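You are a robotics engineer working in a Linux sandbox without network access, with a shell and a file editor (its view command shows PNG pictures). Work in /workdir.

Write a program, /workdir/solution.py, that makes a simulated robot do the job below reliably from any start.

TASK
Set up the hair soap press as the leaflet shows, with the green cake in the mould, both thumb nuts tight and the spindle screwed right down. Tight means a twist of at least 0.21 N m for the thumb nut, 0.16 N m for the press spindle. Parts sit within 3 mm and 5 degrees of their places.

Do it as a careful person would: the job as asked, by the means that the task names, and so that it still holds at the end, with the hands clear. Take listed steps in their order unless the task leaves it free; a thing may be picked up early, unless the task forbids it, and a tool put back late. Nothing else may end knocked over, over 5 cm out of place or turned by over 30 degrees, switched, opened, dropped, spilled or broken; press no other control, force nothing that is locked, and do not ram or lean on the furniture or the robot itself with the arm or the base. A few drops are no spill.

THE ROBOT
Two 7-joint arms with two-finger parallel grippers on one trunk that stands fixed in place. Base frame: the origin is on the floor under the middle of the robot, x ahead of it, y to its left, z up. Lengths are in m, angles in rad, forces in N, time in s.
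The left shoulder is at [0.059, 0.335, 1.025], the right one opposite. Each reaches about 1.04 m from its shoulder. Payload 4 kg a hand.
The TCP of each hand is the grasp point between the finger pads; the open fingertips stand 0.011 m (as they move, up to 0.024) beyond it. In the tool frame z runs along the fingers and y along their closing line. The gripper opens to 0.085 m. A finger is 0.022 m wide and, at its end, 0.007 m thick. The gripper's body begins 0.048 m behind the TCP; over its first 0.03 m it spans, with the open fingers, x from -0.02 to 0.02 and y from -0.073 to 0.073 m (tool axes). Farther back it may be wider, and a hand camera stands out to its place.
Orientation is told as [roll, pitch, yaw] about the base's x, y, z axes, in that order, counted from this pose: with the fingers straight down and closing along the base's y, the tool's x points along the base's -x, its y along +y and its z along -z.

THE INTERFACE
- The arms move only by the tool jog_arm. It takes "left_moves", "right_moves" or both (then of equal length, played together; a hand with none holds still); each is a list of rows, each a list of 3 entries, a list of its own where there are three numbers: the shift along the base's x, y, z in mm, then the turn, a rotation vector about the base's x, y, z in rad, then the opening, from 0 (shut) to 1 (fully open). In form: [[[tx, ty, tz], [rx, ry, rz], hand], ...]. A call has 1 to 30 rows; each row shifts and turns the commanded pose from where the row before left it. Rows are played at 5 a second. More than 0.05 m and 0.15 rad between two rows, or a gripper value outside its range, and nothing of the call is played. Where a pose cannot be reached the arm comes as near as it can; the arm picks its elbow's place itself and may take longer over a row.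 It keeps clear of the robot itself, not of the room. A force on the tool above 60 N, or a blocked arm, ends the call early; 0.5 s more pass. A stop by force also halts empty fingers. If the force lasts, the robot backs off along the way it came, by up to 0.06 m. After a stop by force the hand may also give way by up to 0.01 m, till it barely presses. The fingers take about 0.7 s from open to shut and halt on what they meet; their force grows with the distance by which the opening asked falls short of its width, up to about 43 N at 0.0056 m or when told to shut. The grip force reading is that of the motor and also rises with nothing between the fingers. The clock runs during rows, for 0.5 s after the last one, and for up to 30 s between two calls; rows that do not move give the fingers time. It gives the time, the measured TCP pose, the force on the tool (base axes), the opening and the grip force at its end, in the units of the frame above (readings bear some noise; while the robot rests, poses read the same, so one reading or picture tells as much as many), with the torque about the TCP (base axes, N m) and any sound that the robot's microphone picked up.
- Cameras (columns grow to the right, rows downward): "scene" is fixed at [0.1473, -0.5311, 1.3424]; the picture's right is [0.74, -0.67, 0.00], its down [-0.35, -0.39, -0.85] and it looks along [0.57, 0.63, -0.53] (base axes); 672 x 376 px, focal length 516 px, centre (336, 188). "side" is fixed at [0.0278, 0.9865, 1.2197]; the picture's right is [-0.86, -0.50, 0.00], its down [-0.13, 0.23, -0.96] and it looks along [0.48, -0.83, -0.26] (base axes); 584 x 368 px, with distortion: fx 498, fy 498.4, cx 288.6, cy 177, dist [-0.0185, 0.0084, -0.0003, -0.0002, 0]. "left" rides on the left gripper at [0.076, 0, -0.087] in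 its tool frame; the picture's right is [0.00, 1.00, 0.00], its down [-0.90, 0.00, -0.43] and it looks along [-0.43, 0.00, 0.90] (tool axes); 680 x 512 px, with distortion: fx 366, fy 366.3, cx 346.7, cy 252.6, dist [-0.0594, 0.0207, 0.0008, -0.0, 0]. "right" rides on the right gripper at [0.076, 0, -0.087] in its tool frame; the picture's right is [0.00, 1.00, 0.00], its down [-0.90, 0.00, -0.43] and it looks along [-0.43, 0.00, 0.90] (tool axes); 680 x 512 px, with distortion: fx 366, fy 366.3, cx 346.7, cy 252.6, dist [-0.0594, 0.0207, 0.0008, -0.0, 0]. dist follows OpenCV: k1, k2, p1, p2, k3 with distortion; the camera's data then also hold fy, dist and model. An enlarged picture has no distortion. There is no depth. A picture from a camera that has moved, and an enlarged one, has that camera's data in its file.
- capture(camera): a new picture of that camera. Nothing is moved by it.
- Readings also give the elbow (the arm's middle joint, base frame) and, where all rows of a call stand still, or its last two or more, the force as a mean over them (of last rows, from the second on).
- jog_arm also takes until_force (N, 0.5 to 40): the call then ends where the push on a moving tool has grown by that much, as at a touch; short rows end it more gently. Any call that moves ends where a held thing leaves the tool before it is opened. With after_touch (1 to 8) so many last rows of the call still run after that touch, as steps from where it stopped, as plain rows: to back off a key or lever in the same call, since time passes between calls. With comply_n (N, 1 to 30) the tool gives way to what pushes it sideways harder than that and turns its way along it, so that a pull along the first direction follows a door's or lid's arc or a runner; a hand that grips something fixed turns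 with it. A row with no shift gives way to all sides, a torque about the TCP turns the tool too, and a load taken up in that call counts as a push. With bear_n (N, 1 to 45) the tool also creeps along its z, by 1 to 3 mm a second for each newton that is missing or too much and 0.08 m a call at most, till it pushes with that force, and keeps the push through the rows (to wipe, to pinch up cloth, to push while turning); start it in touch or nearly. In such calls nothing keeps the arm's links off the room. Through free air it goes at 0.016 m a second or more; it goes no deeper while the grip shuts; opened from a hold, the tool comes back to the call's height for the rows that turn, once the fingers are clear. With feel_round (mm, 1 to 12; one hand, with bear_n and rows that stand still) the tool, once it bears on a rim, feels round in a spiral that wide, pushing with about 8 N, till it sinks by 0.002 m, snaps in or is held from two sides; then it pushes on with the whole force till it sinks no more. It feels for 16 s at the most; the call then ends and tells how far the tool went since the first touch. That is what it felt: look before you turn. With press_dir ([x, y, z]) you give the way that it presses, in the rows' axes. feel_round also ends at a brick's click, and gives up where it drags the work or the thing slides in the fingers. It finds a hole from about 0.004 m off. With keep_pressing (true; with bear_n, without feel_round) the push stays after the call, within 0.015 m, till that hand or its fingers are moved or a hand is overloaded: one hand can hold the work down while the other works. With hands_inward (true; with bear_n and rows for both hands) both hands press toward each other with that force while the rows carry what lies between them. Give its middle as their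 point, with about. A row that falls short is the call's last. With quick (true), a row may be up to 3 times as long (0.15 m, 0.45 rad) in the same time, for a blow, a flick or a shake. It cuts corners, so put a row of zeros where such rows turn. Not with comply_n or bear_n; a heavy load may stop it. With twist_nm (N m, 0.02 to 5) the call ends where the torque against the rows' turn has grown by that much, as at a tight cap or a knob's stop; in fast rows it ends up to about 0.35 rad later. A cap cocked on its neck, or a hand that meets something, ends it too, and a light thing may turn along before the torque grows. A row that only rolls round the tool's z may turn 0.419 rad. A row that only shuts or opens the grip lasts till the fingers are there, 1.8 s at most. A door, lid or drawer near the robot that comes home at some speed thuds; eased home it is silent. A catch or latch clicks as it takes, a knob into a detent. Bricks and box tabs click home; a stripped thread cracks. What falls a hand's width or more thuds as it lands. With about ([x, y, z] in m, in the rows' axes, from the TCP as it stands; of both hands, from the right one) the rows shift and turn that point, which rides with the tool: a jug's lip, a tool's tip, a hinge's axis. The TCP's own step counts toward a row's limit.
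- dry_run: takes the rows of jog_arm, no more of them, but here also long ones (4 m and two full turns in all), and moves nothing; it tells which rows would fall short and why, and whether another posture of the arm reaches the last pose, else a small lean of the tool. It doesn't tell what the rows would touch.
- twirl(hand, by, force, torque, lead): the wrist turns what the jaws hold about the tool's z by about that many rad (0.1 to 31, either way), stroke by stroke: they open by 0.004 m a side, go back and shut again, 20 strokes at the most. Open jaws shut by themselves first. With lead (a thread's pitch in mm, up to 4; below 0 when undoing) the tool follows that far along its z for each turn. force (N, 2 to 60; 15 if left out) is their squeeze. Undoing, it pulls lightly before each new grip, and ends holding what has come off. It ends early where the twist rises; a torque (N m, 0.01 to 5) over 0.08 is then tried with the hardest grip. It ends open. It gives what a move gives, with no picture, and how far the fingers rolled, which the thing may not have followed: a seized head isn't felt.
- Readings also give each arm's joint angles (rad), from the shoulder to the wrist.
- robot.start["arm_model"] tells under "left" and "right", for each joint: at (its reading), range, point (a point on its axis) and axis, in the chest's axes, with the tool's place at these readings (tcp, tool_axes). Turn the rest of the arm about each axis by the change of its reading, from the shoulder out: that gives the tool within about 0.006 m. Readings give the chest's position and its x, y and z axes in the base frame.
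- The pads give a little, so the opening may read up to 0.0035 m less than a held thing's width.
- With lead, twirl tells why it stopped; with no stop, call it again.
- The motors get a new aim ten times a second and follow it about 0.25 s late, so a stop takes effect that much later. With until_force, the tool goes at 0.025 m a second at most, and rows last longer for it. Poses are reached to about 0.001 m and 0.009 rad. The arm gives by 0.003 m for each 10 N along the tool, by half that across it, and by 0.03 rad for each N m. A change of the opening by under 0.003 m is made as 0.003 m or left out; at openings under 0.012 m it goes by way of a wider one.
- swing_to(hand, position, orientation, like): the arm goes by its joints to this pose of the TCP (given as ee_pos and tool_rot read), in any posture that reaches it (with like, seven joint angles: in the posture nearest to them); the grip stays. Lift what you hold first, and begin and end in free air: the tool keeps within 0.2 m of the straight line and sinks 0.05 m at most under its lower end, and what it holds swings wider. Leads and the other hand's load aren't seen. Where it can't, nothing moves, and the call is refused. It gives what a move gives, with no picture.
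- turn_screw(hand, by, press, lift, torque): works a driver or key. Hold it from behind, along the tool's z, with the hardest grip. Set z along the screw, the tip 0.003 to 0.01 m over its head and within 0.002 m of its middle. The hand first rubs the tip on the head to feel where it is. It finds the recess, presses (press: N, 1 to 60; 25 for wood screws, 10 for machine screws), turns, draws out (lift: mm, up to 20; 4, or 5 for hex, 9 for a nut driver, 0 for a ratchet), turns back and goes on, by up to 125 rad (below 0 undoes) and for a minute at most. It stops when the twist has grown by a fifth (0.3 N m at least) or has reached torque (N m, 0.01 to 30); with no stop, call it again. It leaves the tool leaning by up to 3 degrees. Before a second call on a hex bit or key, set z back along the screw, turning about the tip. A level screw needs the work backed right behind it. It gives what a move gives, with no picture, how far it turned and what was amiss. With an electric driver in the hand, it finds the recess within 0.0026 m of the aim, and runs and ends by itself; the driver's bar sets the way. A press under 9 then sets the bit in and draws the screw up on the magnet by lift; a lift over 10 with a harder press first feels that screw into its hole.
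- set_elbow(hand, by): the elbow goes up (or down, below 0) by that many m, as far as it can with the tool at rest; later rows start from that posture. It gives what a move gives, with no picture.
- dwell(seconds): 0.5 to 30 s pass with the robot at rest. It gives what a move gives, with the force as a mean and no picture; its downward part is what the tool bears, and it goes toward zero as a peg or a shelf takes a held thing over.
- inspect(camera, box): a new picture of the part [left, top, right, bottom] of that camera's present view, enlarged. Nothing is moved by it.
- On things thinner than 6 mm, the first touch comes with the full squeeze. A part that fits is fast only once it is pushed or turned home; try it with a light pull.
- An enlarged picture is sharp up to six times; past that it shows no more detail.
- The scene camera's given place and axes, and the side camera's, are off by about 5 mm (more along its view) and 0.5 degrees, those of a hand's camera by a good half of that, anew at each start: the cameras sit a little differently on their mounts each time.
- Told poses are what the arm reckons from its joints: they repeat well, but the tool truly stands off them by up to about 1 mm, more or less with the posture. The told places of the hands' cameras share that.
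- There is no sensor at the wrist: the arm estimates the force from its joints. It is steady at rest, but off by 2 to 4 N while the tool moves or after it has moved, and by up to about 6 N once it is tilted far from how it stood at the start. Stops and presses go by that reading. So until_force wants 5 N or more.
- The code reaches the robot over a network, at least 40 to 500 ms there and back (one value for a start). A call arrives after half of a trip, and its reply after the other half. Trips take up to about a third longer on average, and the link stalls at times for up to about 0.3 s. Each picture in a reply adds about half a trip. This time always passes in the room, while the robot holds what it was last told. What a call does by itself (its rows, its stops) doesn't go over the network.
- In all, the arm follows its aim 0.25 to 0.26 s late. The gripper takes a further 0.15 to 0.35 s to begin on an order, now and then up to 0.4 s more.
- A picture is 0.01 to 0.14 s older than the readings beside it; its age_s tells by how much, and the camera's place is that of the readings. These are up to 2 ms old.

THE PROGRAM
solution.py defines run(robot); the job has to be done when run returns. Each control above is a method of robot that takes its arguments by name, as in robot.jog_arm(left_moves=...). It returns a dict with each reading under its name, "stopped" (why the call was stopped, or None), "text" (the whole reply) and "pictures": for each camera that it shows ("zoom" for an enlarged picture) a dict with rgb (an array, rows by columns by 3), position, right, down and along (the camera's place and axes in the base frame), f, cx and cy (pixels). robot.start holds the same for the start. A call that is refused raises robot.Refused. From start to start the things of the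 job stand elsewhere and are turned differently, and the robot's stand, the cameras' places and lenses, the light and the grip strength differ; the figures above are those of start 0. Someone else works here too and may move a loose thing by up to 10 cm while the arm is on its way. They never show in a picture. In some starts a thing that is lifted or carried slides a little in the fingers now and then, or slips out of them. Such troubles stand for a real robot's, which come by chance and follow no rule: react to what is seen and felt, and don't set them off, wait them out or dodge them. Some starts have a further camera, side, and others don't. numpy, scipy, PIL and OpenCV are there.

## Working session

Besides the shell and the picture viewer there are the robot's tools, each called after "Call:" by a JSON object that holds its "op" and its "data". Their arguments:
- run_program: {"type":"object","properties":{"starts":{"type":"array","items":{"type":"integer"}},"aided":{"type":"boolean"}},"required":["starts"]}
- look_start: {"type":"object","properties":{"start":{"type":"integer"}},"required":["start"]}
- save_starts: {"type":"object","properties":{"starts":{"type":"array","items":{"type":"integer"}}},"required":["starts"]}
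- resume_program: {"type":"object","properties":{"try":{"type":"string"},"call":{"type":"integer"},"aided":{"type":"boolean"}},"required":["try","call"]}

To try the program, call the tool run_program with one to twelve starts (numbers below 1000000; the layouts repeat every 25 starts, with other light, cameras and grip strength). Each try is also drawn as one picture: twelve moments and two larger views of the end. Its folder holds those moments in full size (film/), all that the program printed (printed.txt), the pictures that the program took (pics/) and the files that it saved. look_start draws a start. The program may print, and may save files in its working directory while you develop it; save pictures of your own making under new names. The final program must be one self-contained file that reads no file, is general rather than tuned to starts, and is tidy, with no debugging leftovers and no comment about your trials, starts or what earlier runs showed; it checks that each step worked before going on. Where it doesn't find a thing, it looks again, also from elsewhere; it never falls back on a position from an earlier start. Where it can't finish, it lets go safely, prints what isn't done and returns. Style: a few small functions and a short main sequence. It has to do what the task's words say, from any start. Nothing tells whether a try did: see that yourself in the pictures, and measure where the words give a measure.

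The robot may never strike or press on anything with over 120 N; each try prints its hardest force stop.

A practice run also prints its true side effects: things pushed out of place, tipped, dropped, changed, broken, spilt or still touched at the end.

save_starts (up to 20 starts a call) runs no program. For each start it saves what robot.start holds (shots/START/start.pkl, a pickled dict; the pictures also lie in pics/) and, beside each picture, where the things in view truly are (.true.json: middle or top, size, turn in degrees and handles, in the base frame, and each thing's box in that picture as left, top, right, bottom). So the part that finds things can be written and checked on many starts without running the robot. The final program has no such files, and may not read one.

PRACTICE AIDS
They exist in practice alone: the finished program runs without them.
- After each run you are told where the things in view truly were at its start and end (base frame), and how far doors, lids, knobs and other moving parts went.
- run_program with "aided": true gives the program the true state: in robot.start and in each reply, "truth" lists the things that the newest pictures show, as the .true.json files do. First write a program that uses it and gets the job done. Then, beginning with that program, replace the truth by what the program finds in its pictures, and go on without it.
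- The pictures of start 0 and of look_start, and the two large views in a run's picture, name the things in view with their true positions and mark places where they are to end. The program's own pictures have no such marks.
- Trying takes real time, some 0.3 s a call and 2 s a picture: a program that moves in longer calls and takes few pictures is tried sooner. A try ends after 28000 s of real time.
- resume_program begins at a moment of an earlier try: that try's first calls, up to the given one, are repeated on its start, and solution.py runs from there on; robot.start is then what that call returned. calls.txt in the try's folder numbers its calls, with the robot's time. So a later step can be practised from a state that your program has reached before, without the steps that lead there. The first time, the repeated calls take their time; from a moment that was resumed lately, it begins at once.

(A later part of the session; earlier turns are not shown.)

Call:
{"op": "resume_program", "data": {"try": "044_start54", "call": 582, "aided": true}}

```text
start 54: the program ran to its end; ended at 1940 s after 112 calls; force stops 0; side effects: none; picture: runs/048_start54/film.png
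truly, at the start (base frame, m): press base middle [0.718, 0.137, 0.808], turned -89.0 degrees; flower die middle [0.543, 0.358, 0.763], turned 19.0 degrees; mould ring middle [0.72, 0.292, 0.776], turned -89.0 degrees; soap cake middle [0.654, 0.391, 0.764], turned -166.0 degrees; press piston middle [0.743, 0.399, 0.767], turned -88.0 degrees; press bridge middle [0.593, 0.134, 0.761], turned -89.0 degrees; thumb nut middle [0.606, -0.005, 0.761], turned -52.0 degrees; thumb nut middle [0.667, -0.053, 0.761], turned -148.0 degrees; press spindle middle [0.737, -0.11, 0.775], turned -22.0 degrees; shampoo bar middle [0.638, -0.19, 0.755], turned -94.0 degrees; parts stand middle [0.742, -0.043, 0.766], turned -89.0 degrees; green mailer left inner wall middle [0.658, -0.301, 0.746], turned to 0.0 degrees (shut 90.0, open 0.0); hair oil carton middle [0.758, -0.185, 0.756], turned -94.0 degrees; green mailer left wall top middle [0.658, -0.335, 0.746], turned to 0.0 degrees (shut 90.0, open 0.0); green mailer left front ear middle [0.571, -0.38, 0.746], turned to -0.0 degrees (shut 90.0, open 0.0); green mailer left outer wall middle [0.658, -0.37, 0.746], turned to -0.0 degrees (shut 90.0, open 0.0)
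truly, at the end (base frame, m): press base middle [0.719, 0.137, 0.808], turned -89.0 degrees; flower die middle [0.718, 0.136, 0.772], turned -21.0 degrees; mould ring middle [0.718, 0.136, 0.793], turned -124.0 degrees; press piston middle [0.718, 0.136, 0.819], turned -109.0 degrees; press bridge middle [0.719, 0.137, 0.846], turned -89.0 degrees; thumb nut middle [0.718, 0.207, 0.86], turned -47.0 degrees; thumb nut middle [0.72, 0.067, 0.86], turned -162.0 degrees; press spindle middle [0.719, 0.137, 0.862], turned -108.0 degrees; work board middle [0.784, 0.138, 0.749], turned -89.0 degrees; leaflet middle [0.947, 0.142, 0.887], turned -89.0 degrees; parts stand middle [0.742, -0.043, 0.766], turned -89.0 degrees; green mailer front wall middle [0.57, -0.5, 0.746], turned to 0.0 degrees (shut 90.0, open 0.0); green mailer right front ear middle [0.572, -0.62, 0.746], turned to -0.0 degrees (shut 90.0, open 0.0); green mailer left front ear middle [0.571, -0.38, 0.746], turned to -0.0 degrees (shut 90.0, open 0.0); green mailer middle [0.658, -0.5, 0.746], turned -90.0 degrees; green mailer right outer wall middle [0.658, -0.63, 0.746], turned to -0.0 degrees (shut 90.0, open 0.0)
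truly, parts that move: green mailer left inner wall turns from 90 (shut) to 0 (open) degrees: 0 at the start, 0 to 0 on the way, 0 at the end; green mailer left wall top turns from 90 (shut) to 0 (open) degrees: 0 at the start, 0 to 0 on the way, 0 at the end; green mailer left front ear turns from 90 (shut) to 0 (open) degrees: -0 at the start, -0 to -0 on the way, -0 at the end; green mailer left outer wall turns from 90 (shut) to 0 (open) degrees: -0 at the start, -0 to -0 on the way, -0 at the end; green mailer front wall turns from 90 (shut) to 0 (open) degrees: 0 at the start, 0 to 0 on the way, 0 at the end; green mailer right front ear turns from 90 (shut) to 0 (open) degrees: -0 at the start, -0 to -0 on the way, -0 at the end; green mailer right outer wall turns from 90 (shut) to 0 (open) degrees: -0 at the start, -0 to -0 on the way, -0 at the end; green mailer right wall top turns from 90 (shut) to 0 (open) degrees: 0 at the start, 0 to 0 on the way, 0 at the end
indle (-58.0, -89.0)
GO twirl 0.5 2 {} spindle (-87.0, -89.0) | fingers rolled: 0.506
GO twirl 0.5 2 {} spindle (-108.0, -89.0) | fingers rolled: 0.489
   [stop 27] it turns too hard, or the strokes slip, at about 1.13 N m
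GO twirl 0.5 3 {} spindle (-108.0, -89.0) | fingers rolled: 0.035
   [stop 31] it turns too hard, or the strokes slip, at about 1.14 N m
GO twirl 0.5 3 {} spindle (-104.0, -89.0) | fingers rolled: 0.244
   [stop 35] it turns too hard, or the strokes slip, at about 1.14 N m
GO twirl 0.5 4 {} spindle (-108.0, -89.0) | fingers rolled: 0.035
   [stop 39] it turns too hard, or the strokes slip, at about 1.13 N m
GO twirl 0.5 4 {} spindle (-106.0, -89.0) | fingers rolled: 0.209
   [stop 43] it turns too hard, or the strokes slip, at about 1.12 N m
GO twirl 0.5 6 {} spindle (-105.0, -89.0) | fingers rolled: 0.209
   [stop 47] it turns too hard, or the strokes slip, at about 1.12 N m
GO twirl 0.5 6 {} spindle (-106.0, -89.0) | fingers rolled: 0.262
   [stop 51] it turns too hard, or the strokes slip, at about 1.16 N m
GO twirl 0.5 8 {} spindle (-105.0, -89.0) | fingers rolled: 0.122
   [stop 55] it turns too hard, or the strokes slip, at about 1.12 N m
GO twirl 0.5 8 {} spindle (-106.0, -89.0) | fingers rolled: 0.035
   [stop 59] it turns too hard, or the strokes slip, at about 1.12 N m
GO twirl 0.5 10 {} spindle (-108.0, -89.0) | fingers rolled: 0.035
   [stop 63] it turns too hard, or the strokes slip, at about 1.15 N m
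GO twirl 0.5 12 {} spindle (-108.0, -89.0) | fingers rolled: 0.035
   [stop 67] it turns too hard, or the strokes slip, at about 1.14 N m
GO twirl 0.5 15 {} spindle (-105.0, -89.0) | fingers rolled: 0.122
GO 50 7 {} stop False turned 49.0 torque 0.71 spindle (-108.0, -89.0)
GO twirl -0.15 2 {} spindle (-100.0, -89.0) | fingers rolled: -0.14
GO twirl -0.15 3 {} spindle (-92.0, -89.0) | fingers rolled: -0.157
GO twirl -0.15 4 {} spindle (-83.0, -89.0) | fingers rolled: -0.157
GO twirl -0.15 6 {} spindle (-74.0, -89.0) | fingers rolled: -0.157
GO twirl -0.15 8 {} spindle (-66.0, -89.0) | fingers rolled: -0.157
GO twirl -0.15 10 {} spindle (-57.0, -89.0) | fingers rolled: -0.157
GO twirl -0.15 12 {} spindle (-49.0, -89.0) | fingers rolled: -0.157
GO twirl -0.15 15 {} spindle (-40.0, -89.0) | fingers rolled: -0.157
   [stop 108] the twist at the wrist rose to the torque asked for
GO twirl 1.5 15 {'torque': 0.3, 'lead': 1.75} spindle (-108.0, -89.0) | fingers rolled: 1.047 stopped: the twist at the wrist rose to the torque asked for
```

```bash
cd /workdir; grep "^GO\|begin\|crack\|sound\|again" runs/048_start54/printed.txt | cut -c1-330
```

```text
begin (-104.0, -89.0)
GO 50 7 {} stop False turned 49.0 torque 0.67 spindle (-108.0, -89.0)
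GO -50 7 {} stop False turned -50.3 torque -0.13 spindle (-58.0, -89.0)
GO twirl 0.5 2 {} spindle (-87.0, -89.0) | fingers rolled: 0.506
GO twirl 0.5 2 {} spindle (-108.0, -89.0) | fingers rolled: 0.489
GO twirl 0.5 3 {} spindle (-108.0, -89.0) | fingers rolled: 0.035
GO twirl 0.5 3 {} spindle (-104.0, -89.0) | fingers rolled: 0.244
GO twirl 0.5 4 {} spindle (-108.0, -89.0) | fingers rolled: 0.035
GO twirl 0.5 4 {} spindle (-106.0, -89.0) | fingers rolled: 0.209
GO twirl 0.5 6 {} spindle (-105.0, -89.0) | fingers rolled: 0.209
GO twirl 0.5 6 {} spindle (-106.0, -89.0) | fingers rolled: 0.262
GO twirl 0.5 8 {} spindle (-105.0, -89.0) | fingers rolled: 0.122
GO twirl 0.5 8 {} spindle (-106.0, -89.0) | fingers rolled: 0.035
GO twirl 0.5 10 {} spindle (-108.0, -89.0) | fingers rolled: 0.035
GO twirl 0.5 12 {} spindle (-108.0, -89.0) | fingers rolled: 0.035
GO twirl 0.5 15 {} spindle (-105.0, -89.0) | fingers rolled: 0.122
GO 50 7 {} stop False turned 49.0 torque 0.71 spindle (-108.0, -89.0)
GO twirl -0.15 2 {} spindle (-100.0, -89.0) | fingers rolled: -0.14
GO twirl -0.15 3 {} spindle (-92.0, -89.0) | fingers rolled: -0.157
GO twirl -0.15 4 {} spindle (-83.0, -89.0) | fingers rolled: -0.157
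GO twirl -0.15 6 {} spindle (-74.0, -89.0) | fingers rolled: -0.157
GO twirl -0.15 8 {} spindle (-66.0, -89.0) | fingers rolled: -0.157
GO twirl -0.15 10 {} spindle (-57.0, -89.0) | fingers rolled: -0.157
GO twirl -0.15 12 {} spindle (-49.0, -89.0) | fingers rolled: -0.157
GO twirl -0.15 15 {} spindle (-40.0, -89.0) | fingers rolled: -0.157
GO twirl 1.5 15 {'torque': 0.3, 'lead': 1.75} spindle (-108.0, -89.0) | fingers rolled: 1.047 stopped: the twist at the wrist rose to the torque asked for
```

```bash
cd /workdir; ls src dev; wc -l src/*; cat src/g_job.py
```

```text
dev:
build.sh
dims.py
dims2.py
e1.py
e10.py
e11.py
e12.py
e2.py
e3.py
e3b.py
ed.py
final.sh
fing.py
fing2.py
fitdims.py
hooks.py
lay.py
layouts.pkl
lib0.py
m.npy
mont.py
off.py
p1.py
p2.py
p3.py
p4.py
p5.py
p6.py
r1.py
r2.py
r3.py
r4.py
r5.py
spindle_poses.pkl
src_v1
sum.sh
syn.py
t1.py
t10.py
t11.py
t12.py
t13.py
t14.py
t15.py
t16.py
t17.py
t18.py
t19.py
t2.py
t20.py
t21.py
t22.py
t23.py
t24.py
t25.py
t26.py
t3.py
t30.py
t31.py
t32.py
t33.py
t34.py
t35.py
t36.py
t37.py
t38.py
t39.py
t4.py
t5.py
t6.py
t7.py
t8.py
t9.py
vis0.py
x1.py
x10.py
x11.py
x12.py
x2.py
x3.py
x4.py
x5.py
x6.py
x7.py
x8.py
x9.py
yaws.py

src:
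a_head.py
b_shapes.py
c_vision.py
d_arm.py
e_plan.py
f_bench.py
g_job.py
   83 src/a_head.py
  201 src/b_shapes.py
  206 src/c_vision.py
  160 src/d_arm.py
  119 src/e_plan.py
  161 src/f_bench.py
  302 src/g_job.py
 1232 total


# ---------------------------------------------------------------- the job

# A part is centred at x (mm) of the one it goes on. Heights of its underside, in mm over the base's: where it first
# enters, where the hand lets go, where it then rests, and where it ends. A thread has a pitch (mm) and a twist (N m).
Step = namedtuple("Step", "shape on x enters let_go rests ends pitch twist", defaults=(0, 0))
STEPS = (Step(DIE, BASE, 0, 14, 9, 9, 9),
         Step(RING, DIE, 0, 27, 17, 17, 17),
         Step(CAKE, RING, 0, 61, 55, 27, 27),
         Step(PISTON, RING, 0, 61, 49, 49, 49),
         Step(BRIDGE, BASE, 0, 108, 85, 85, 85),
         Step(NUT, BASE, POST, 108, 106.5, 106.5, 99, 1.25, 0.21),
         Step(NUT, BASE, -POST, 108, 106.5, 106.5, 99, 1.25, 0.21),
         Step(SPINDLE, BRIDGE, 0, 99, 91.5, 91, 81, 1.75, 0.16))
SPARE_TURNS = 5  # fingers that slip on a tight nut still draw it a little tighter
FIRM = 20 * DEG  # a stroke that the twist stops within this angle has met a part that no longer turns


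def support(bench, step):
    return next(part for part in bench.press if part.shape is step.on)


def seat(bench, step, height):
    """The step's part as it would sit on the press at that height."""
    base = bench.press[0].pose
    x, y, _ = (base if step.shape is CAKE else support(bench, step).pose) @ (step.x * MM, 0, 0)
    return Thing(step.shape, Pose((x, y, base.p[2] + height * MM), turn(z=base.yaw)))


def sight_part(bench, arm, part):
    """Sees that the part still lies before the fingers, corrects its pose, and gives the correction."""
    view = arm.look(part.middle, part.shape.radius + 0.01)
    view.screens = bench.neighbours(part) + bench.press
    score, pose = slide(view, part)
    log("again %.2f" % tinted([view], part.shape, pose)[0], Thing(part.shape, pose), score, part)  # dev
    show(view, Thing(part.shape, pose))  # dev
    keep("again", [view])  # dev
    if score * (0.4 + 0.6 * tinted([view], part.shape, pose)[0]) < 0.55 * part.shape.sure:
        raise Trouble(f"the {part.shape.name} has been moved")
    shift = (pose @ part.shape.middle - part.middle) * (score > 0.45)
    part.pose += shift
    return shift


def pick(bench, part, step):
    """Takes the part up with the arm that does it best."""
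    seated, nearer = seat(bench, step, step.let_go), bench.nearer(part)
    bench.measure(nearer, part)
    arm, grip, take, aside = plan_carry(bench, bench.arms, part, seated)
    if arm is not nearer:
        bench.measure(arm, part)
        arm, grip, take, aside = plan_carry(bench, [arm], part, seated)
    if arm is not bench.gauge:
        bench.measure_press(arm)
    arm.opening, bench.way = grip.width + PLAY, (arm, grip)
    arm.travel(take + -STANDOFF * take.axis, bench.ceiling)
    take = take + sight_part(bench, arm, part)
    arm.move(take, step=0.004, until_force=7)
    arm.close(grip, part)
    note("width", arm.width, "tool error", (arm.tool.p - take.p) / MM, "grip", DEV["last"][arm.side + "_grasp_force"])  # dev
    arm.load, arm.taken_at = Thing(part.shape, take.inv @ part.pose + (arm.tool.inv @ take.p) * (1, 0, 1)), arm.aim
    bench.loose.remove(part)
    arm.move(arm.aim + UP * 0.03, step=0.008)
    return arm, grip, aside


def let_go(arm):
    """Opens the fingers a little, and draws them back."""
    arm.grip(max(arm.opening, arm.width + PLAY))
    arm.load, arm.aim = None, arm.tool
    arm.move(arm.aim + -STANDOFF * arm.aim.axis, step=0.008)


def set_down(bench, arm, put):
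    """Lowers the load onto the bench at that tool pose, and lets go."""
    with suppress(*bench.troubles):
        arm.travel(put + UP * 0.015, bench.ceiling)
    arm.lower(put.p[2] - 2 * MM, 6)
    note("DOWN", bool(DEV["last"].get("stopped")), (arm.tool.p - put.p) / MM, arm.force)  # dev
    let_go(arm)


def sight_load(arm):
    """Corrects the pose of the load, which may have slid or swung between the pads."""
    shape, held = arm.load.shape, arm.tool @ arm.load.pose
    view = arm.look(held @ shape.middle, shape.radius + 0.012, at_load=True)
    keep("load", [view])  # dev
    score, pose = settle([view], shape, held, 2 * MM)
    swings = [turn(*angle * DEG * arm.tool.R[:, 1]) @ held.R for angle in range(-30, 31, 6)]
    score, pose = best([(score + 0.05, pose), locate([view], shape, held @ shape.middle, swings, (0.01,) * 3, 2 * MM)])
    load_log("load", arm, score, Thing(shape, arm.tool.inv @ pose))  # dev
    show(view, Thing(shape, pose))  # dev
    if score < 0.8 * shape.sure:
        raise Trouble(f"the {shape.name} is not well in the hand")
    arm.load.pose = arm.tool.inv @ pose


def sight_seat(bench, arm, step):
    """Corrects the pose of the press by what the camera shows past the load."""
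    part = support(bench, step)
    view = arm.look(seat(bench, step, step.enters).pose.p, step.shape.radius + 0.008)
    view.screens = bench.press[1:]
    score, pose = slide(view, part)
    log("near", Thing(part.shape, pose), score, part)  # dev
    show(view, Thing(part.shape, pose))  # dev
    keep("near", [view])  # dev
    if score < 0.35:
        raise Trouble("the press has been moved")
    bench.move_press(pose @ part.pose.inv @ bench.press[0].pose)


def line_up(bench, arm, grip, step):
    """Holds the load upright beside its place, looks at both, and gives the tool pose that seats it."""
    def put():
        cost, tool = easiest(bench, arm, seat(bench, step, step.let_go + 3), arm.load.pose.inv, grip.width)
        note("put cost %.2f" % cost, arm.unfold(tool)[3:] / DEG)  # dev
        if cost == np.inf:
            raise Trouble(f"the place of the {step.shape.name} is out of reach")
        return tool + UP * -3 * MM

    for _ in range(3):
        tool = put()
        ahead = (tool.R[:, 0] * np.sign(tool.R[2, 0] + 0.02) + tool.axis) * (1, 1, 0)
        beside = tool + -ahead / norm(ahead) * (2 * step.shape.breadth + 0.01)
        arm.travel(arm.raised(beside, bench.ceiling), bench.ceiling)
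        sight_load(arm)
        if (arm.tool @ arm.load.pose).tilt < DEG:
            break
    if step.shape is not SPINDLE:  # its knob hides the hole
        sight_seat(bench, arm, step)
    return put()


def insert(bench, arm, grip, step):
    """Brings the load over its place, lowers it till it sits, and lets go."""
    for _ in range(3):
        put = line_up(bench, arm, grip, step)
        above = put + UP * (step.enters - step.let_go + 6) * MM
        arm.travel(above, bench.ceiling)
        arm.lower(put.p[2] - MM, 6)
        note("PUT", bool(DEV["last"].get("stopped")), (arm.tool.p - put.p) / MM, arm.force)  # dev
        if arm.tool.p[2] - put.p[2] > 3 * MM:
            arm.feel_down()
            note("FELT", (arm.tool.p - put.p) / MM, arm.force)  # dev
        if arm.tool.p[2] - put.p[2] < 3 * MM:
            return let_go(arm)
        arm.move(arm.aim + UP * (above.p[2] - arm.aim.p[2]), step=0.004)
    raise Trouble(f"the {step.shape.name} does not go in")


def carry(bench, step):
    """Takes the nearest part of the step's kind to its place (True), or sets it down so that it can be taken there."""
    if not bench.lying(step.shape):
        raise Trouble(f"the {step.shape.name} was not found")
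    place = seat(bench, step, step.rests).middle
    part = min(bench.lying(step.shape), key=lambda part: norm(part.middle - place))
    arm, grip, aside = pick(bench, part, step)
    if aside:
        return set_down(bench, arm, aside)
    insert(bench, arm, grip, step)
    return True


def find_on_press(bench, step):
    """The step's part as it lies at its place on the press, well or badly."""
    views = bench.measure_press(bench.gauge or bench.nearer(bench.press[0]), seat(bench, step, step.rests))
    wanted = seat(bench, step, (step.rests + step.ends) / 2)
    spins = yaws(3, 60 * DEG) if step.shape is SPINDLE else [wanted.pose.R]
    score, pose = locate(views, step.shape, wanted.middle, spins, (0.004, 0.004, 0.006), 2 * MM)
    if score < 0.55:
        turns = [tilt @ spin for tilt in LEANING for spin in spins]
        askew = locate(views, step.shape, wanted.middle + UP * 0.02, turns, (0.012, 0.012, 0.02), 4 * MM)
        score, pose = best([(score, pose), askew])
    log("ON PRESS", Thing(step.shape, pose), score, bench.press[0])  # dev
    show(views[1], Thing(step.shape, pose))  # dev
    if score < step.shape.sure or pose.p[2] < seat(bench, step, step.ends - 12).pose.p[2]:
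        raise Trouble(f"the {step.shape.name} is not on the press")
    return Thing(step.shape, pose)


def free_hands(bench):
    """Sets what a hand still holds back where it was taken, and opens the fingers."""
    for arm in bench.arms:
        if arm.opening < WIDEST:
            arm.grip(arm.opening)
            if arm.load:
                bench.dropped.add(arm.load.shape)
            with suppress(*bench.troubles):
                if arm.load and arm.width > 0.015:
                    set_down(bench, arm, arm.taken_at)
                else:
                    let_go(arm)


def attempt(bench, action, *arguments):
    """The action's result; after trouble None, with the hands free again."""
    try:
        return action(bench, *arguments)
    except bench.troubles as trouble:
        print(f"Trouble: {trouble}.")
        bench.failures[bench.way] += 1
        bench.way = None
        free_hands(bench)


def mount(bench, step):
    """Gets the step's part into its place, and counts it to the press."""
    for repeats in range(10):
        placed = attempt(bench, carry, step)
        part, wanted = attempt(bench, find_on_press, step), seat(bench, step, step.rests)
        if part:
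            off = part.middle - wanted.middle
            unthreaded = step.shape is NUT and off[2] < -5 * MM
            if norm(off[:2]) < 4 * MM and off[2] < 2.2 * MM and part.pose.tilt < 5 * DEG and not unthreaded:
                return bench.press.append(Thing(step.shape, wanted.pose + off * (1, 1, 0)))
        if placed or repeats > 1:
            bench.dropped.add(step.shape)
        if not (placed and part):
            attempt(bench, Bench.survey)
        if part and (placed or not bench.lying(step.shape)):
            bench.loose.append(part)
    raise Trouble(f"the {step.shape.name} is not in its place")


def stroke(arm, part, grip, headings, pitch, home, twist):
    """Turns the part clockwise over the headings, following it down to its home, till that twist; gives the angle."""
    def tool(heading):
        height = max(part.pose.p[2] - (headings[0] - heading) / (2 * np.pi) * pitch * MM, home.p[2])
        return Pose((*home.p[:2], height), turn(z=heading)) @ grip.pose

    def heading():
        return headings[0] + wrap((arm.aim @ grip.pose.inv).yaw - headings[0] + 1.5) - 1.5

    def arc(end):
        return [tool(k) for k in np.linspace(heading(), end, int(abs(end - heading()) / (7.5 * DEG)) + 2)[1:]]

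    arm.follow(arc(headings[0]))
    arm.close(grip, part)
    arm.play(arc(headings[1]), twist_nm=twist)
    note("  stroke %.0f stop %d at %.2f z %.1f" % ((headings[0] - heading()) / DEG, bool(DEV["last"].get("stopped")), twist, (part.pose.p[2] - home.p[2]) / MM), arm.force)  # dev
    part.pose = Pose((tool(heading()) @ grip.pose.inv).p)
    arm.grip(grip.width + PLAY)
    return headings[0] - heading()


def screw_down(bench, step):
    """Turns the last part till it goes no further, and tells whether it then holds the twist and is down."""
    part = bench.press[-1]
    arm, grip, headings = plan_strokes(bench, part, seat(bench, step, step.ends).pose)
    bench.way = arm, grip
    bench.measure_press(arm)
    home = seat(bench, step, step.ends).pose
    start = Pose((*home.p[:2], part.pose.p[2]), turn(z=headings[0])) @ grip.pose
    arm.opening = grip.width + PLAY
    arm.travel(start + -STANDOFF * start.axis, bench.ceiling)
    arm.move(start, step=0.004, until_force=7)
    turns, stops = (part.pose.p[2] - home.p[2]) / (step.pitch * MM) + SPARE_TURNS, 0
    while turns > 0 and stops < 3:
        turned = stroke(arm, part, grip, headings, step.pitch, home, step.twist + 0.2)
        turns, stops = turns - turned / (2 * np.pi), stops + 1 if turned < FIRM else 0
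    short = headings[0], headings[0] - 50 * DEG
    held = sum(stroke(arm, part, grip, short, step.pitch, home, step.twist) < FIRM for _ in range(4))
    let_go(arm)
    return held >= 2 and find_on_press(bench, step).middle[2] - seat(bench, step, step.ends).middle[2] < 4.5 * MM


def tighten(bench, step):
    for _ in range(5):
        tight = attempt(bench, screw_down, step)
        if tight:
            return
        if tight is None:
            attempt(bench, Bench.survey)
    raise Trouble(f"the {step.shape.name} is not tight")


def prepare(bench):
    for arm in bench.arms:
        arm.swing(bench.lookout(arm, *LOOKOUTS[0][0]), bench.ceiling)
        arm.calibrate()
    bench.survey()


def run(robot):
    robot = Spy(robot)  # dev
    bench, to_do = Bench(robot), list(STEPS)
    DEV["bench"] = bench  # dev
    try:
        prepare(bench)
        for step in STEPS:
            checkpoint(bench, robot)  # dev
            mount(bench, step)
            if step.pitch:
                checkpoint(bench, robot, "t")  # dev
                tighten(bench, step)
            to_do.remove(step)
    except bench.troubles as trouble:
        print(f"Stopped: {trouble}. Not done: {', '.join(step.shape.name for step in to_do)}.")
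    for arm in bench.arms:
        attempt(bench, Bench.park, arm)
    checkpoint(bench, robot)  # dev
```

```bash
cd /workdir; cat src/a_head.py src/d_arm.py; cat dev/x12.py; cat dev/hooks.py
```

```text
"""Sets up the hair soap press: die, ring, cake, piston, bridge, two thumb nuts and the spindle.

Every part is found and measured by fitting a model of its edges to the hand cameras' pictures.
Lengths are in m and angles in rad. A part's own frame has its origin in the middle of its underside.
"""
from collections import Counter, namedtuple
from contextlib import suppress
from functools import lru_cache
from itertools import combinations, product

import cv2
import numpy as np
from numpy.linalg import norm
from scipy.spatial.transform import Rotation

MM, DEG = 0.001, np.pi / 180
UP = np.array([0.0, 0.0, 1.0])
TABLE_TOP, TABLE_EDGE = 0.745, 0.495


class Trouble(Exception):
    """A step did not work."""


# ---------------------------------------------------------------- poses

class Pose:
    """A rigid motion; `a @ b` chains two of them, or moves the points b."""

    def __init__(self, p=(0, 0, 0), R=np.eye(3)):
        self.p, self.R = np.array(p, float), np.array(R, float)

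    def __matmul__(self, other):
        if isinstance(other, Pose):
            return Pose(self @ other.p, self.R @ other.R)
        return np.asarray(other) @ self.R.T + self.p

    def __add__(self, shift):
        return Pose(self.p + shift, self.R)

    @property
    def inv(self):
        R = np.linalg.inv(self.R)
        return Pose(-R @ self.p, R)

    @property
    def axis(self):
        return self.R[:, 2]

    @property
    def yaw(self):
        return np.arctan2(self.R[1, 0], self.R[0, 0])

    @property
    def tilt(self):
        return np.arccos(np.clip(self.R[2, 2], -1, 1))


def turn(x=0.0, y=0.0, z=0.0):
    return Rotation.from_rotvec([x, y, z]).as_matrix()


def rotation_between(a, b):
    return Rotation.from_matrix(b @ a.T).as_rotvec()


def level(angle):
    return np.array([np.cos(angle), np.sin(angle), 0.0])


def wrap(angle):
    return (angle + np.pi) % (2 * np.pi) - np.pi


def hand_axes(heading, lean):
    """Tool axes with the camera on the side of `heading` and the fingers leaning that way."""
    return turn(z=heading) @ turn(y=-lean) @ np.diag([1.0, -1.0, -1.0])


def grid(*axes):
    return np.stack(np.meshgrid(*axes, indexing="ij"), -1).reshape(-1, len(axes))




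# ---------------------------------------------------------------- the arms

WIDEST, HAND_LENGTH, WRIST_REACH = 0.085, 0.3095, (0.3, 0.727)
CAMERA = Pose((0.076, 0, -0.087), turn(y=-25.5 * DEG) @ turn(z=90 * DEG))
TOOL_AT_ZERO = np.diag([-1.0, 1.0, -1.0])
EASY_POSTURE = [-0.3, 0.6, -0.6, 1.5, 0.4, 1.2, 0.0]


def skin(low, high, step):
    points = grid(*(np.linspace(a, b, int((b - a) / step) + 2) for a, b in zip(low, high)))
    return points[((points == low) | (points == high)).any(1)]


@lru_cache(None)
def hand_points(opening):
    """Points on the outside of the hand, in the tool frame."""
    inner, tip = opening / 2 / MM, fingertip(opening) / MM
    half = np.vstack([skin((-11, inner, tip - 32), (11, inner + 7.5, tip), 4),
                      skin((-14, inner, -50), (14, inner + 22, tip - 32), 8),
                      skin((-20, 0, -90), (20, 73, -48), 8), skin((-55, 0, -125), (38, 38, -85), 10),
                      skin((38, 0, -125), (100, 17, -78), 10), skin((-45, 0, -175), (85, 45, -125), 20),
                      skin((-50, 0, -330), (50, 50, -175), 30)])
    return np.vstack([half, half * (1, -1, 1)]) * MM


def aimed(point, distance, heading, lean):
    """The tool pose whose camera looks at the point from that distance."""
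    R = hand_axes(heading, lean)
    return Pose(point - R @ (CAMERA @ (UP * distance)), R)


class Arm:
    """One arm with its tool pose as read and as commanded (aim), its camera and its load (posed in the tool frame)."""

    def __init__(self, robot, side):
        self.robot, self.side = robot, side
        self.sign = 1 if side == "left" else -1
        chest = Pose(robot.start["chest position"], np.transpose(robot.start["chest axes"]))
        self.shoulder = chest @ robot.start["arm_model"][side]["point"][1]
        self.camera, self.opening, self.load, self.taken_at = CAMERA, WIDEST, None, None
        self.read(robot.start)
        self.aim = self.tool

    def read(self, reply):
        """Takes in the readings, and tells whether the call was stopped."""
        position, angles, self.width, self.force, self.torque = (
            np.array(reply[f"{self.side}_{name}"]) for name in ("ee_pos", "tool_rot", "grip_width", "force", "torque"))
        self.tool = Pose(position, Rotation.from_euler("xyz", angles).as_matrix() @ TOOL_AT_ZERO)
        return bool(reply.get("stopped"))

    def bearing(self, point):
        return np.arctan2(*(point - self.shoulder)[1::-1])

    def spare_reach(self, tool):
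        distance = norm(tool.p - HAND_LENGTH * tool.axis - self.shoulder)
        return min(distance - WRIST_REACH[0], WRIST_REACH[1] - distance)

    def unfold(self, tool):
        """Position, swing from straight down and twist from the outward bearing: in these terms paths are straight."""
        swing = np.cross(-UP, tool.axis) / np.sinc(np.arccos(np.clip(-tool.axis[2], -0.99, 1)) / np.pi)
        return np.r_[tool.p, swing[:2], wrap(Pose(R=turn(*-swing) @ tool.R).yaw - self.bearing(tool.p))]

    def between(self, start, end, step):
        a, b = self.unfold(start), self.unfold(end)
        turning = norm((b - a)[3:5]) + abs(b - a)[5] + 2 * norm((b - a)[:2])
        return [Pose(k[:3], turn(*k[3:5]) @ hand_axes(k[5] + self.bearing(k[:3]), 0))
                for k in np.linspace(a, b, int(max(norm((b - a)[:3]) / step, turning / 0.135)) + 2)[1:]]

    def play(self, poses, **stops):
        """Goes through the poses, and tells whether something stopped the hand."""
        rows = [[((b.p - a.p) / MM).tolist(), rotation_between(a.R, b.R).tolist(), self.opening / WIDEST]
                for a, b in zip([self.aim] + poses, poses)]
        stopped = any(self.read(self.robot.jog_arm(**{f"{self.side}_moves": rows[first:first + 30]}, **stops))
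                      for first in range(0, len(rows), 30))
        self.aim = self.tool if stopped else poses[-1]
        return stopped

    def follow(self, poses, **stops):
        """Goes through the poses in free air, and sees that it arrives."""
        watch(self, poses)  # dev
        if self.play(poses + poses[-1:], **stops):
            raise Trouble(f"the {self.side} arm was stopped on its way")
        shift, twist = self.tool.p - self.aim.p, rotation_between(self.aim.R, self.tool.R)
        trust = np.clip(norm(shift) / 0.003, 0.3, 1)
        self.aim = Pose(self.aim.p + trust * shift, turn(*trust * twist) @ self.aim.R)
        if norm(shift) > 0.012 or norm(twist) > 5 * DEG:
            raise Trouble(f"the {self.side} arm fell short")

    def move(self, *goals, step=0.035, **stops):
        self.follow([pose for a, b in zip((self.aim,) + goals, goals) for pose in self.between(a, b, step)], **stops)

    def lower(self, height, force):
        """Lowers the tool slowly to that height, and tells whether it met something."""
        return self.play(self.between(self.aim, self.aim + UP * (height - self.aim.p[2]), 0.002), until_force=force)

    def feel_down(self):
        """Bears down lightly, and feels round till the load sinks into its place."""
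        self.play([self.aim] * 2, bear_n=8, feel_round=4, press_dir=[0, 0, -1])
        self.aim = self.tool

    def grip(self, opening):
        self.opening = float(min(opening, WIDEST))
        self.play([self.aim] * 2)

    def close(self, grip, part):
        self.grip(0)
        if abs(self.width - grip.width) > 0.004:
            raise Trouble(f"the fingers did not close on the {part.shape.name}")

    def raised(self, tool, ceiling):
        """The pose lifted till the hand and its load are above the ceiling."""
        points = np.vstack([hand_points(0.04), self.load.points]) if self.load else hand_points(0.04)
        return tool + UP * max(0.0, ceiling - (tool @ points)[:, 2].min())

    def travel(self, goal, ceiling):
        """Goes up above the ceiling, across, and carefully down to the goal."""
        top, end = self.raised(self.aim, ceiling), self.raised(goal, ceiling)
        self.move(top, *(self.raised(pose, ceiling) for pose in self.between(top, end, 0.03)))
        if end.p[2] > goal.p[2] + MM:
            self.move(goal, step=0.005, until_force=8)

    def swing(self, goal, ceiling):
        """Goes to a pose high over the bench, ending in an easy posture."""
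        self.opening = WIDEST
        with suppress(Trouble):
            self.move(self.raised(self.aim, ceiling + 0.06))
        angles = Rotation.from_matrix(goal.R @ TOOL_AT_ZERO).as_euler("xyz")
        try:
            self.read(self.robot.swing_to(hand=self.side, position=goal.p.tolist(), orientation=angles.tolist(),
                                          like=EASY_POSTURE))
            self.aim = self.tool
        except self.robot.Refused:
            self.travel(goal, ceiling)

    def view(self, box):
        picture = self.robot.inspect(camera=self.side, box=[int(k) for k in box])["pictures"]["zoom"]
        return View(picture, self.tool @ self.camera)

    def look(self, point, radius, at_load=False):
        """An enlarged picture of what lies within the radius of the point."""
        x, y, z = (self.tool @ self.camera).inv @ point
        centre = np.clip((345, 253) + 360 * np.array([x, y]) / z, (60, 45), (620, 467))
        half = max(45, 366 * radius / z) * np.array([4 / 3, 1])
        view = self.view([*np.maximum(centre - half, 0), *np.minimum(centre + half, (680, 512))])
        view.block_out_hand(self.tool, self.width)
        if self.load and not at_load:
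            view.block_out(self.tool @ self.load.pose @ (1.05 * self.load.shape.points))
        return view

    def calibrate(self):
        """Finds how the camera sits on the hand, from how it shows the open fingers."""
        views = [self.view(box) for box in ((110, 300, 290, 440), (410, 300, 590, 440))]
        camera, middle = views[0].camera, self.tool @ PADS.middle
        score, seen = best(locate(views, PADS, middle + camera.axis * depth, [self.tool.R], (6 * MM,) * 3, 1.5 * MM)
                           for depth in (-7 * MM, 0, 7 * MM))
        note("calibrated", self.side, score)  # dev
        if score > 0.6:
            self.camera = seen.inv @ camera

def run(robot):
    bench, robot = resumed(robot, "/workdir/runs/044_start54/state9.pkl")
    step = STEPS[7]; part = bench.press[-1]
    arm, grip, headings = plan_strokes(bench, part, seat(bench, step, step.ends).pose)
    bench.measure_press(arm)
    home = seat(bench, step, step.ends).pose
    start = Pose((*home.p[:2], part.pose.p[2]), turn(z=headings[0])) @ grip.pose
    arm.opening = grip.width + PLAY
    arm.travel(start + -STANDOFF * start.axis, bench.ceiling)
    arm.move(start, step=0.004, until_force=7)
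    def yaw():
        arm.look(part.middle, 0.12); return truth_near(SPINDLE, part.middle)["yaw"], DEV["truth"]["press base"][0]["yaw"]
    print("begin", yaw())
    def go(total, rows, **k):
        h0 = headings[0] - 0.9
        tool = lambda h: Pose(home.p, turn(z=h)) @ grip.pose
        arm.move(tool(h0)); arm.close(grip, part); t0 = arm.torque[2]
        s = arm.play([tool(h) for h in h0 - np.linspace(0, total * DEG, rows + 1)[1:]], **k)
        a = wrap(h0 - (arm.tool @ grip.pose.inv).yaw) / DEG; t1 = arm.torque[2]
        arm.grip(grip.width + PLAY)
        print("GO", total, rows, k, "stop", s, "turned %.1f torque %.2f" % (a, t1 - t0), "spindle", yaw())
    def tw(by, force, **k):
        arm.move(Pose(home.p, turn(z=headings[0] - 0.9)) @ grip.pose)
        r = robot.twirl(hand=arm.side, by=by, force=force, **k); arm.read(r); arm.aim = arm.tool; arm.opening = grip.width + PLAY; arm.grip(arm.opening)
        print("GO twirl", by, force, k, "spindle", yaw(), "|", " ".join(l for l in r["text"].split("\n") if "roll" in l or "twist" in l)[:260])
    go(50, 7); go(-50, 7)
    for f in (2, 2, 3, 3, 4, 4, 6, 6, 8, 8, 10, 12, 15): tw(0.5, f)
    go(50, 7)
    for f in (2, 3, 4, 6, 8, 10, 12, 15): tw(-0.15, f)
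    tw(1.5, 15, torque=0.3, lead=1.75)
    let_go(arm)


# ---------------------------------------------------------------- dev hooks
import pickle, time
np.set_printoptions(precision=2, suppress=True, linewidth=200)
DEV = dict(truth={}, n=0, last=None, leaf=1.0)
def note(*a):
    print(*a)
def truth_near(shape, c):
    T = DEV["truth"].get(shape.name, [])
    return min(T, key=lambda t: norm(c - t["centre"])) if T else None
def log(tag, thing, score=0, rel=None):
    s = ""
    c = thing.pose @ (UP * thing.shape.height / 2)
    t = truth_near(thing.shape, c)
    if t:
        s = " err %s tilt %d" % (np.round((c - t["centre"]) / MM, 1), t["tilt"])
    if rel is not None:
        s += " rel %s yaw %.2f" % (np.round((rel.pose.inv @ thing.pose.p) / MM, 1), (rel.pose.inv @ thing.pose).yaw / DEG)
    print(tag, thing.shape.name, "%.2f" % score, np.round(c / MM).astype(int), "tilt %.1f" % (thing.pose.tilt / DEG) + s)
def load_log(tag, arm, score, seen):
    held = arm.load
    c = arm.tool @ held.pose @ (UP * held.shape.height / 2)
    t = truth_near(held.shape, c)
    s = " TRUE %s tilt %d vs %.1f" % (arm.tool.R.T @ (t["centre"] - c) / MM, t["tilt"], (arm.tool @ held.pose).tilt / DEG) if t else ""
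    print("load", tag, "%.2f" % score, "shift", (seen.middle - held.middle) / MM, "tilt", np.cross(held.pose.axis, seen.pose.axis) / DEG, "width", arm.width, s)
def true_height(arm, part):
    return ""
def truths():
    b = np.array(DEV['truth']['press base'][0]['centre'])
    print('TRUE', {n.split()[-1]: [np.round((np.array(t['centre']) - b) / MM, 1).tolist() + [t['tilt']] for t in T] for n, T in DEV['truth'].items() if norm((np.array(T[0]['centre']) - b)[:2]) < 0.08})
def work(bench, robot, first, mounted=False):
    for step in STEPS[first:]:
        if not mounted:
            checkpoint(bench, robot); mount(bench, step)
        mounted = False
        if step.pitch:
            checkpoint(bench, robot, "t"); tighten(bench, step)
    for arm in bench.arms: bench.park(arm)
    checkpoint(bench, robot)
def watch(arm, poses):
    b = DEV.get("bench")
    if b and b.furniture:
        pts = np.vstack([hand_points(0.04), arm.load.points]) if arm.load else hand_points(0.04)
        g = min(b.furniture[2].gaps(p @ pts).min() for p in poses[::2])
        if g < 0.015: print("   !! leaflet gap %.0f" % (g / MM))
def show(view, *things):
    im = np.clip(view.rgb * (0.6 + 0.4 * view.free[..., None]), 0, 255).astype(np.uint8)
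    for t in things:
        for a in view.outline(t.shape, t.pose)[1]:
            cv2.circle(im, tuple(int(k) for k in np.clip(np.round(a * 16), -1e6, 1e6)), 18, (255, 0, 255), -1, cv2.LINE_AA, 4)
    cv2.imwrite("v%03d_%s.jpg" % (DEV["n"], things[0].shape.name.split()[-1]), im[..., ::-1]); DEV["n"] += 1
class Spy:
    def __init__(self, robot):
        self._r = robot; self.start = robot.start; self.Refused = robot.Refused; self.calls = 0; self._note(robot.start); self.t0 = time.time()
    def _note(self, r):
        if "left_force" in r: DEV["last"] = r
        new = {}
        for t in r.get("truth", []):
            if "centre" in t: new.setdefault(t["name"], []).append(t)
        DEV["truth"].update(new)
    def __getattr__(self, name):
        f = getattr(self._r, name)
        def call(**k):
            try:
                r = f(**k)
            except self.Refused as e:
                print("   [REFUSED %s]" % name, str(e)[:300]); raise
            self.calls += 1; self._note(r)
            if r.get("stopped") and "as much as was asked" not in str(r["stopped"]): print("   [stop %d]" % self.calls, str(r["stopped"])[:250])
            for line in r["text"].split("\n"):
                if any(w in line.lower() for w in ("sound", "heard", "short", "click", "thud", "crack")) and name != "dry_run": print("   [%d %s]" % (self.calls, name), line[:250])
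            for s in ("left", "right"):
                if name in ("jog_arm", "swing_to") and (s + "_moves" in k or k.get("hand") == s):
                    j = np.array(r[s + "_joint angles"]); lim = np.array([3.054, 2.199, 3.054, 2.53, 3.054, 2.042, 3.054])
                    if (abs(j) > lim - 0.15).any() or abs(r[s + "_elbow"][1]) < 0.05 or r[s + "_elbow"][2] < 1.0 or (name == "swing_to" and DEV.get("joints")):
                        print("   [%d joints %s]" % (self.calls, s), j, "elbow", r[s + "_elbow"])
            return r
        return call
def checkpoint(bench, robot, tag=''):
    print("=== checkpoint", str(len(bench.press)) + tag, "calls", robot.calls, "time", DEV["last"]["time"], "real %.0f cpu %.0f" % (time.time() - robot.t0, time.process_time()))
    if "press base" in DEV["truth"] and len(bench.press) in (5, 9): truths()
    enc = lambda ts: [(t.shape.name, t.pose.p, t.pose.R) for t in ts]
    pickle.dump(dict(f=enc(bench.furniture), l=enc(bench.loose), p=enc(bench.press), arms=[(a.shoulder, a.camera.p, a.camera.R, a.opening) for a in bench.arms]), open("state%d%s.pkl" % (len(bench.press), tag), "wb"))
def resumed(robot, path):
    st = pickle.load(open(path, "rb"))
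    if "arm_model" not in robot.start:
        robot.start["arm_model"] = {s: {"point": [0, a[0] - robot.start["chest position"]]} for s, a in zip(("left", "right"), st["arms"])}
    robot = Spy(robot)
    bench = Bench(robot); DEV["bench"] = bench
    S = {s.name: s for s in globals().values() if isinstance(s, Shape) and s is not PLAIN_SPINDLE}
    dec = lambda ts: [Thing(S[n], Pose(p, R)) for n, p, R in ts]
    bench.furniture, bench.loose, bench.press = dec(st["f"]), dec(st["l"]), dec(st["p"])
    bench.surveys = 1
    for a, s in zip(bench.arms, st["arms"]): a.camera = Pose(s[1], s[2]); a.opening = s[3]
    return bench, robot
def keep(tag, views):
    pickle.dump([dict(rgb=cv2.imencode(".png", np.clip(v.rgb, 0, 255).round().astype(np.uint8))[1], free=cv2.imencode(".png", v.free)[1], p=v.camera.p, R=v.camera.R, f=v.f, centre=v.centre) for v in views] + [dict(DEV["truth"])], open("k%03d_%s.pkl" % (DEV["n"], tag), "wb")); DEV["n"] += 1
```

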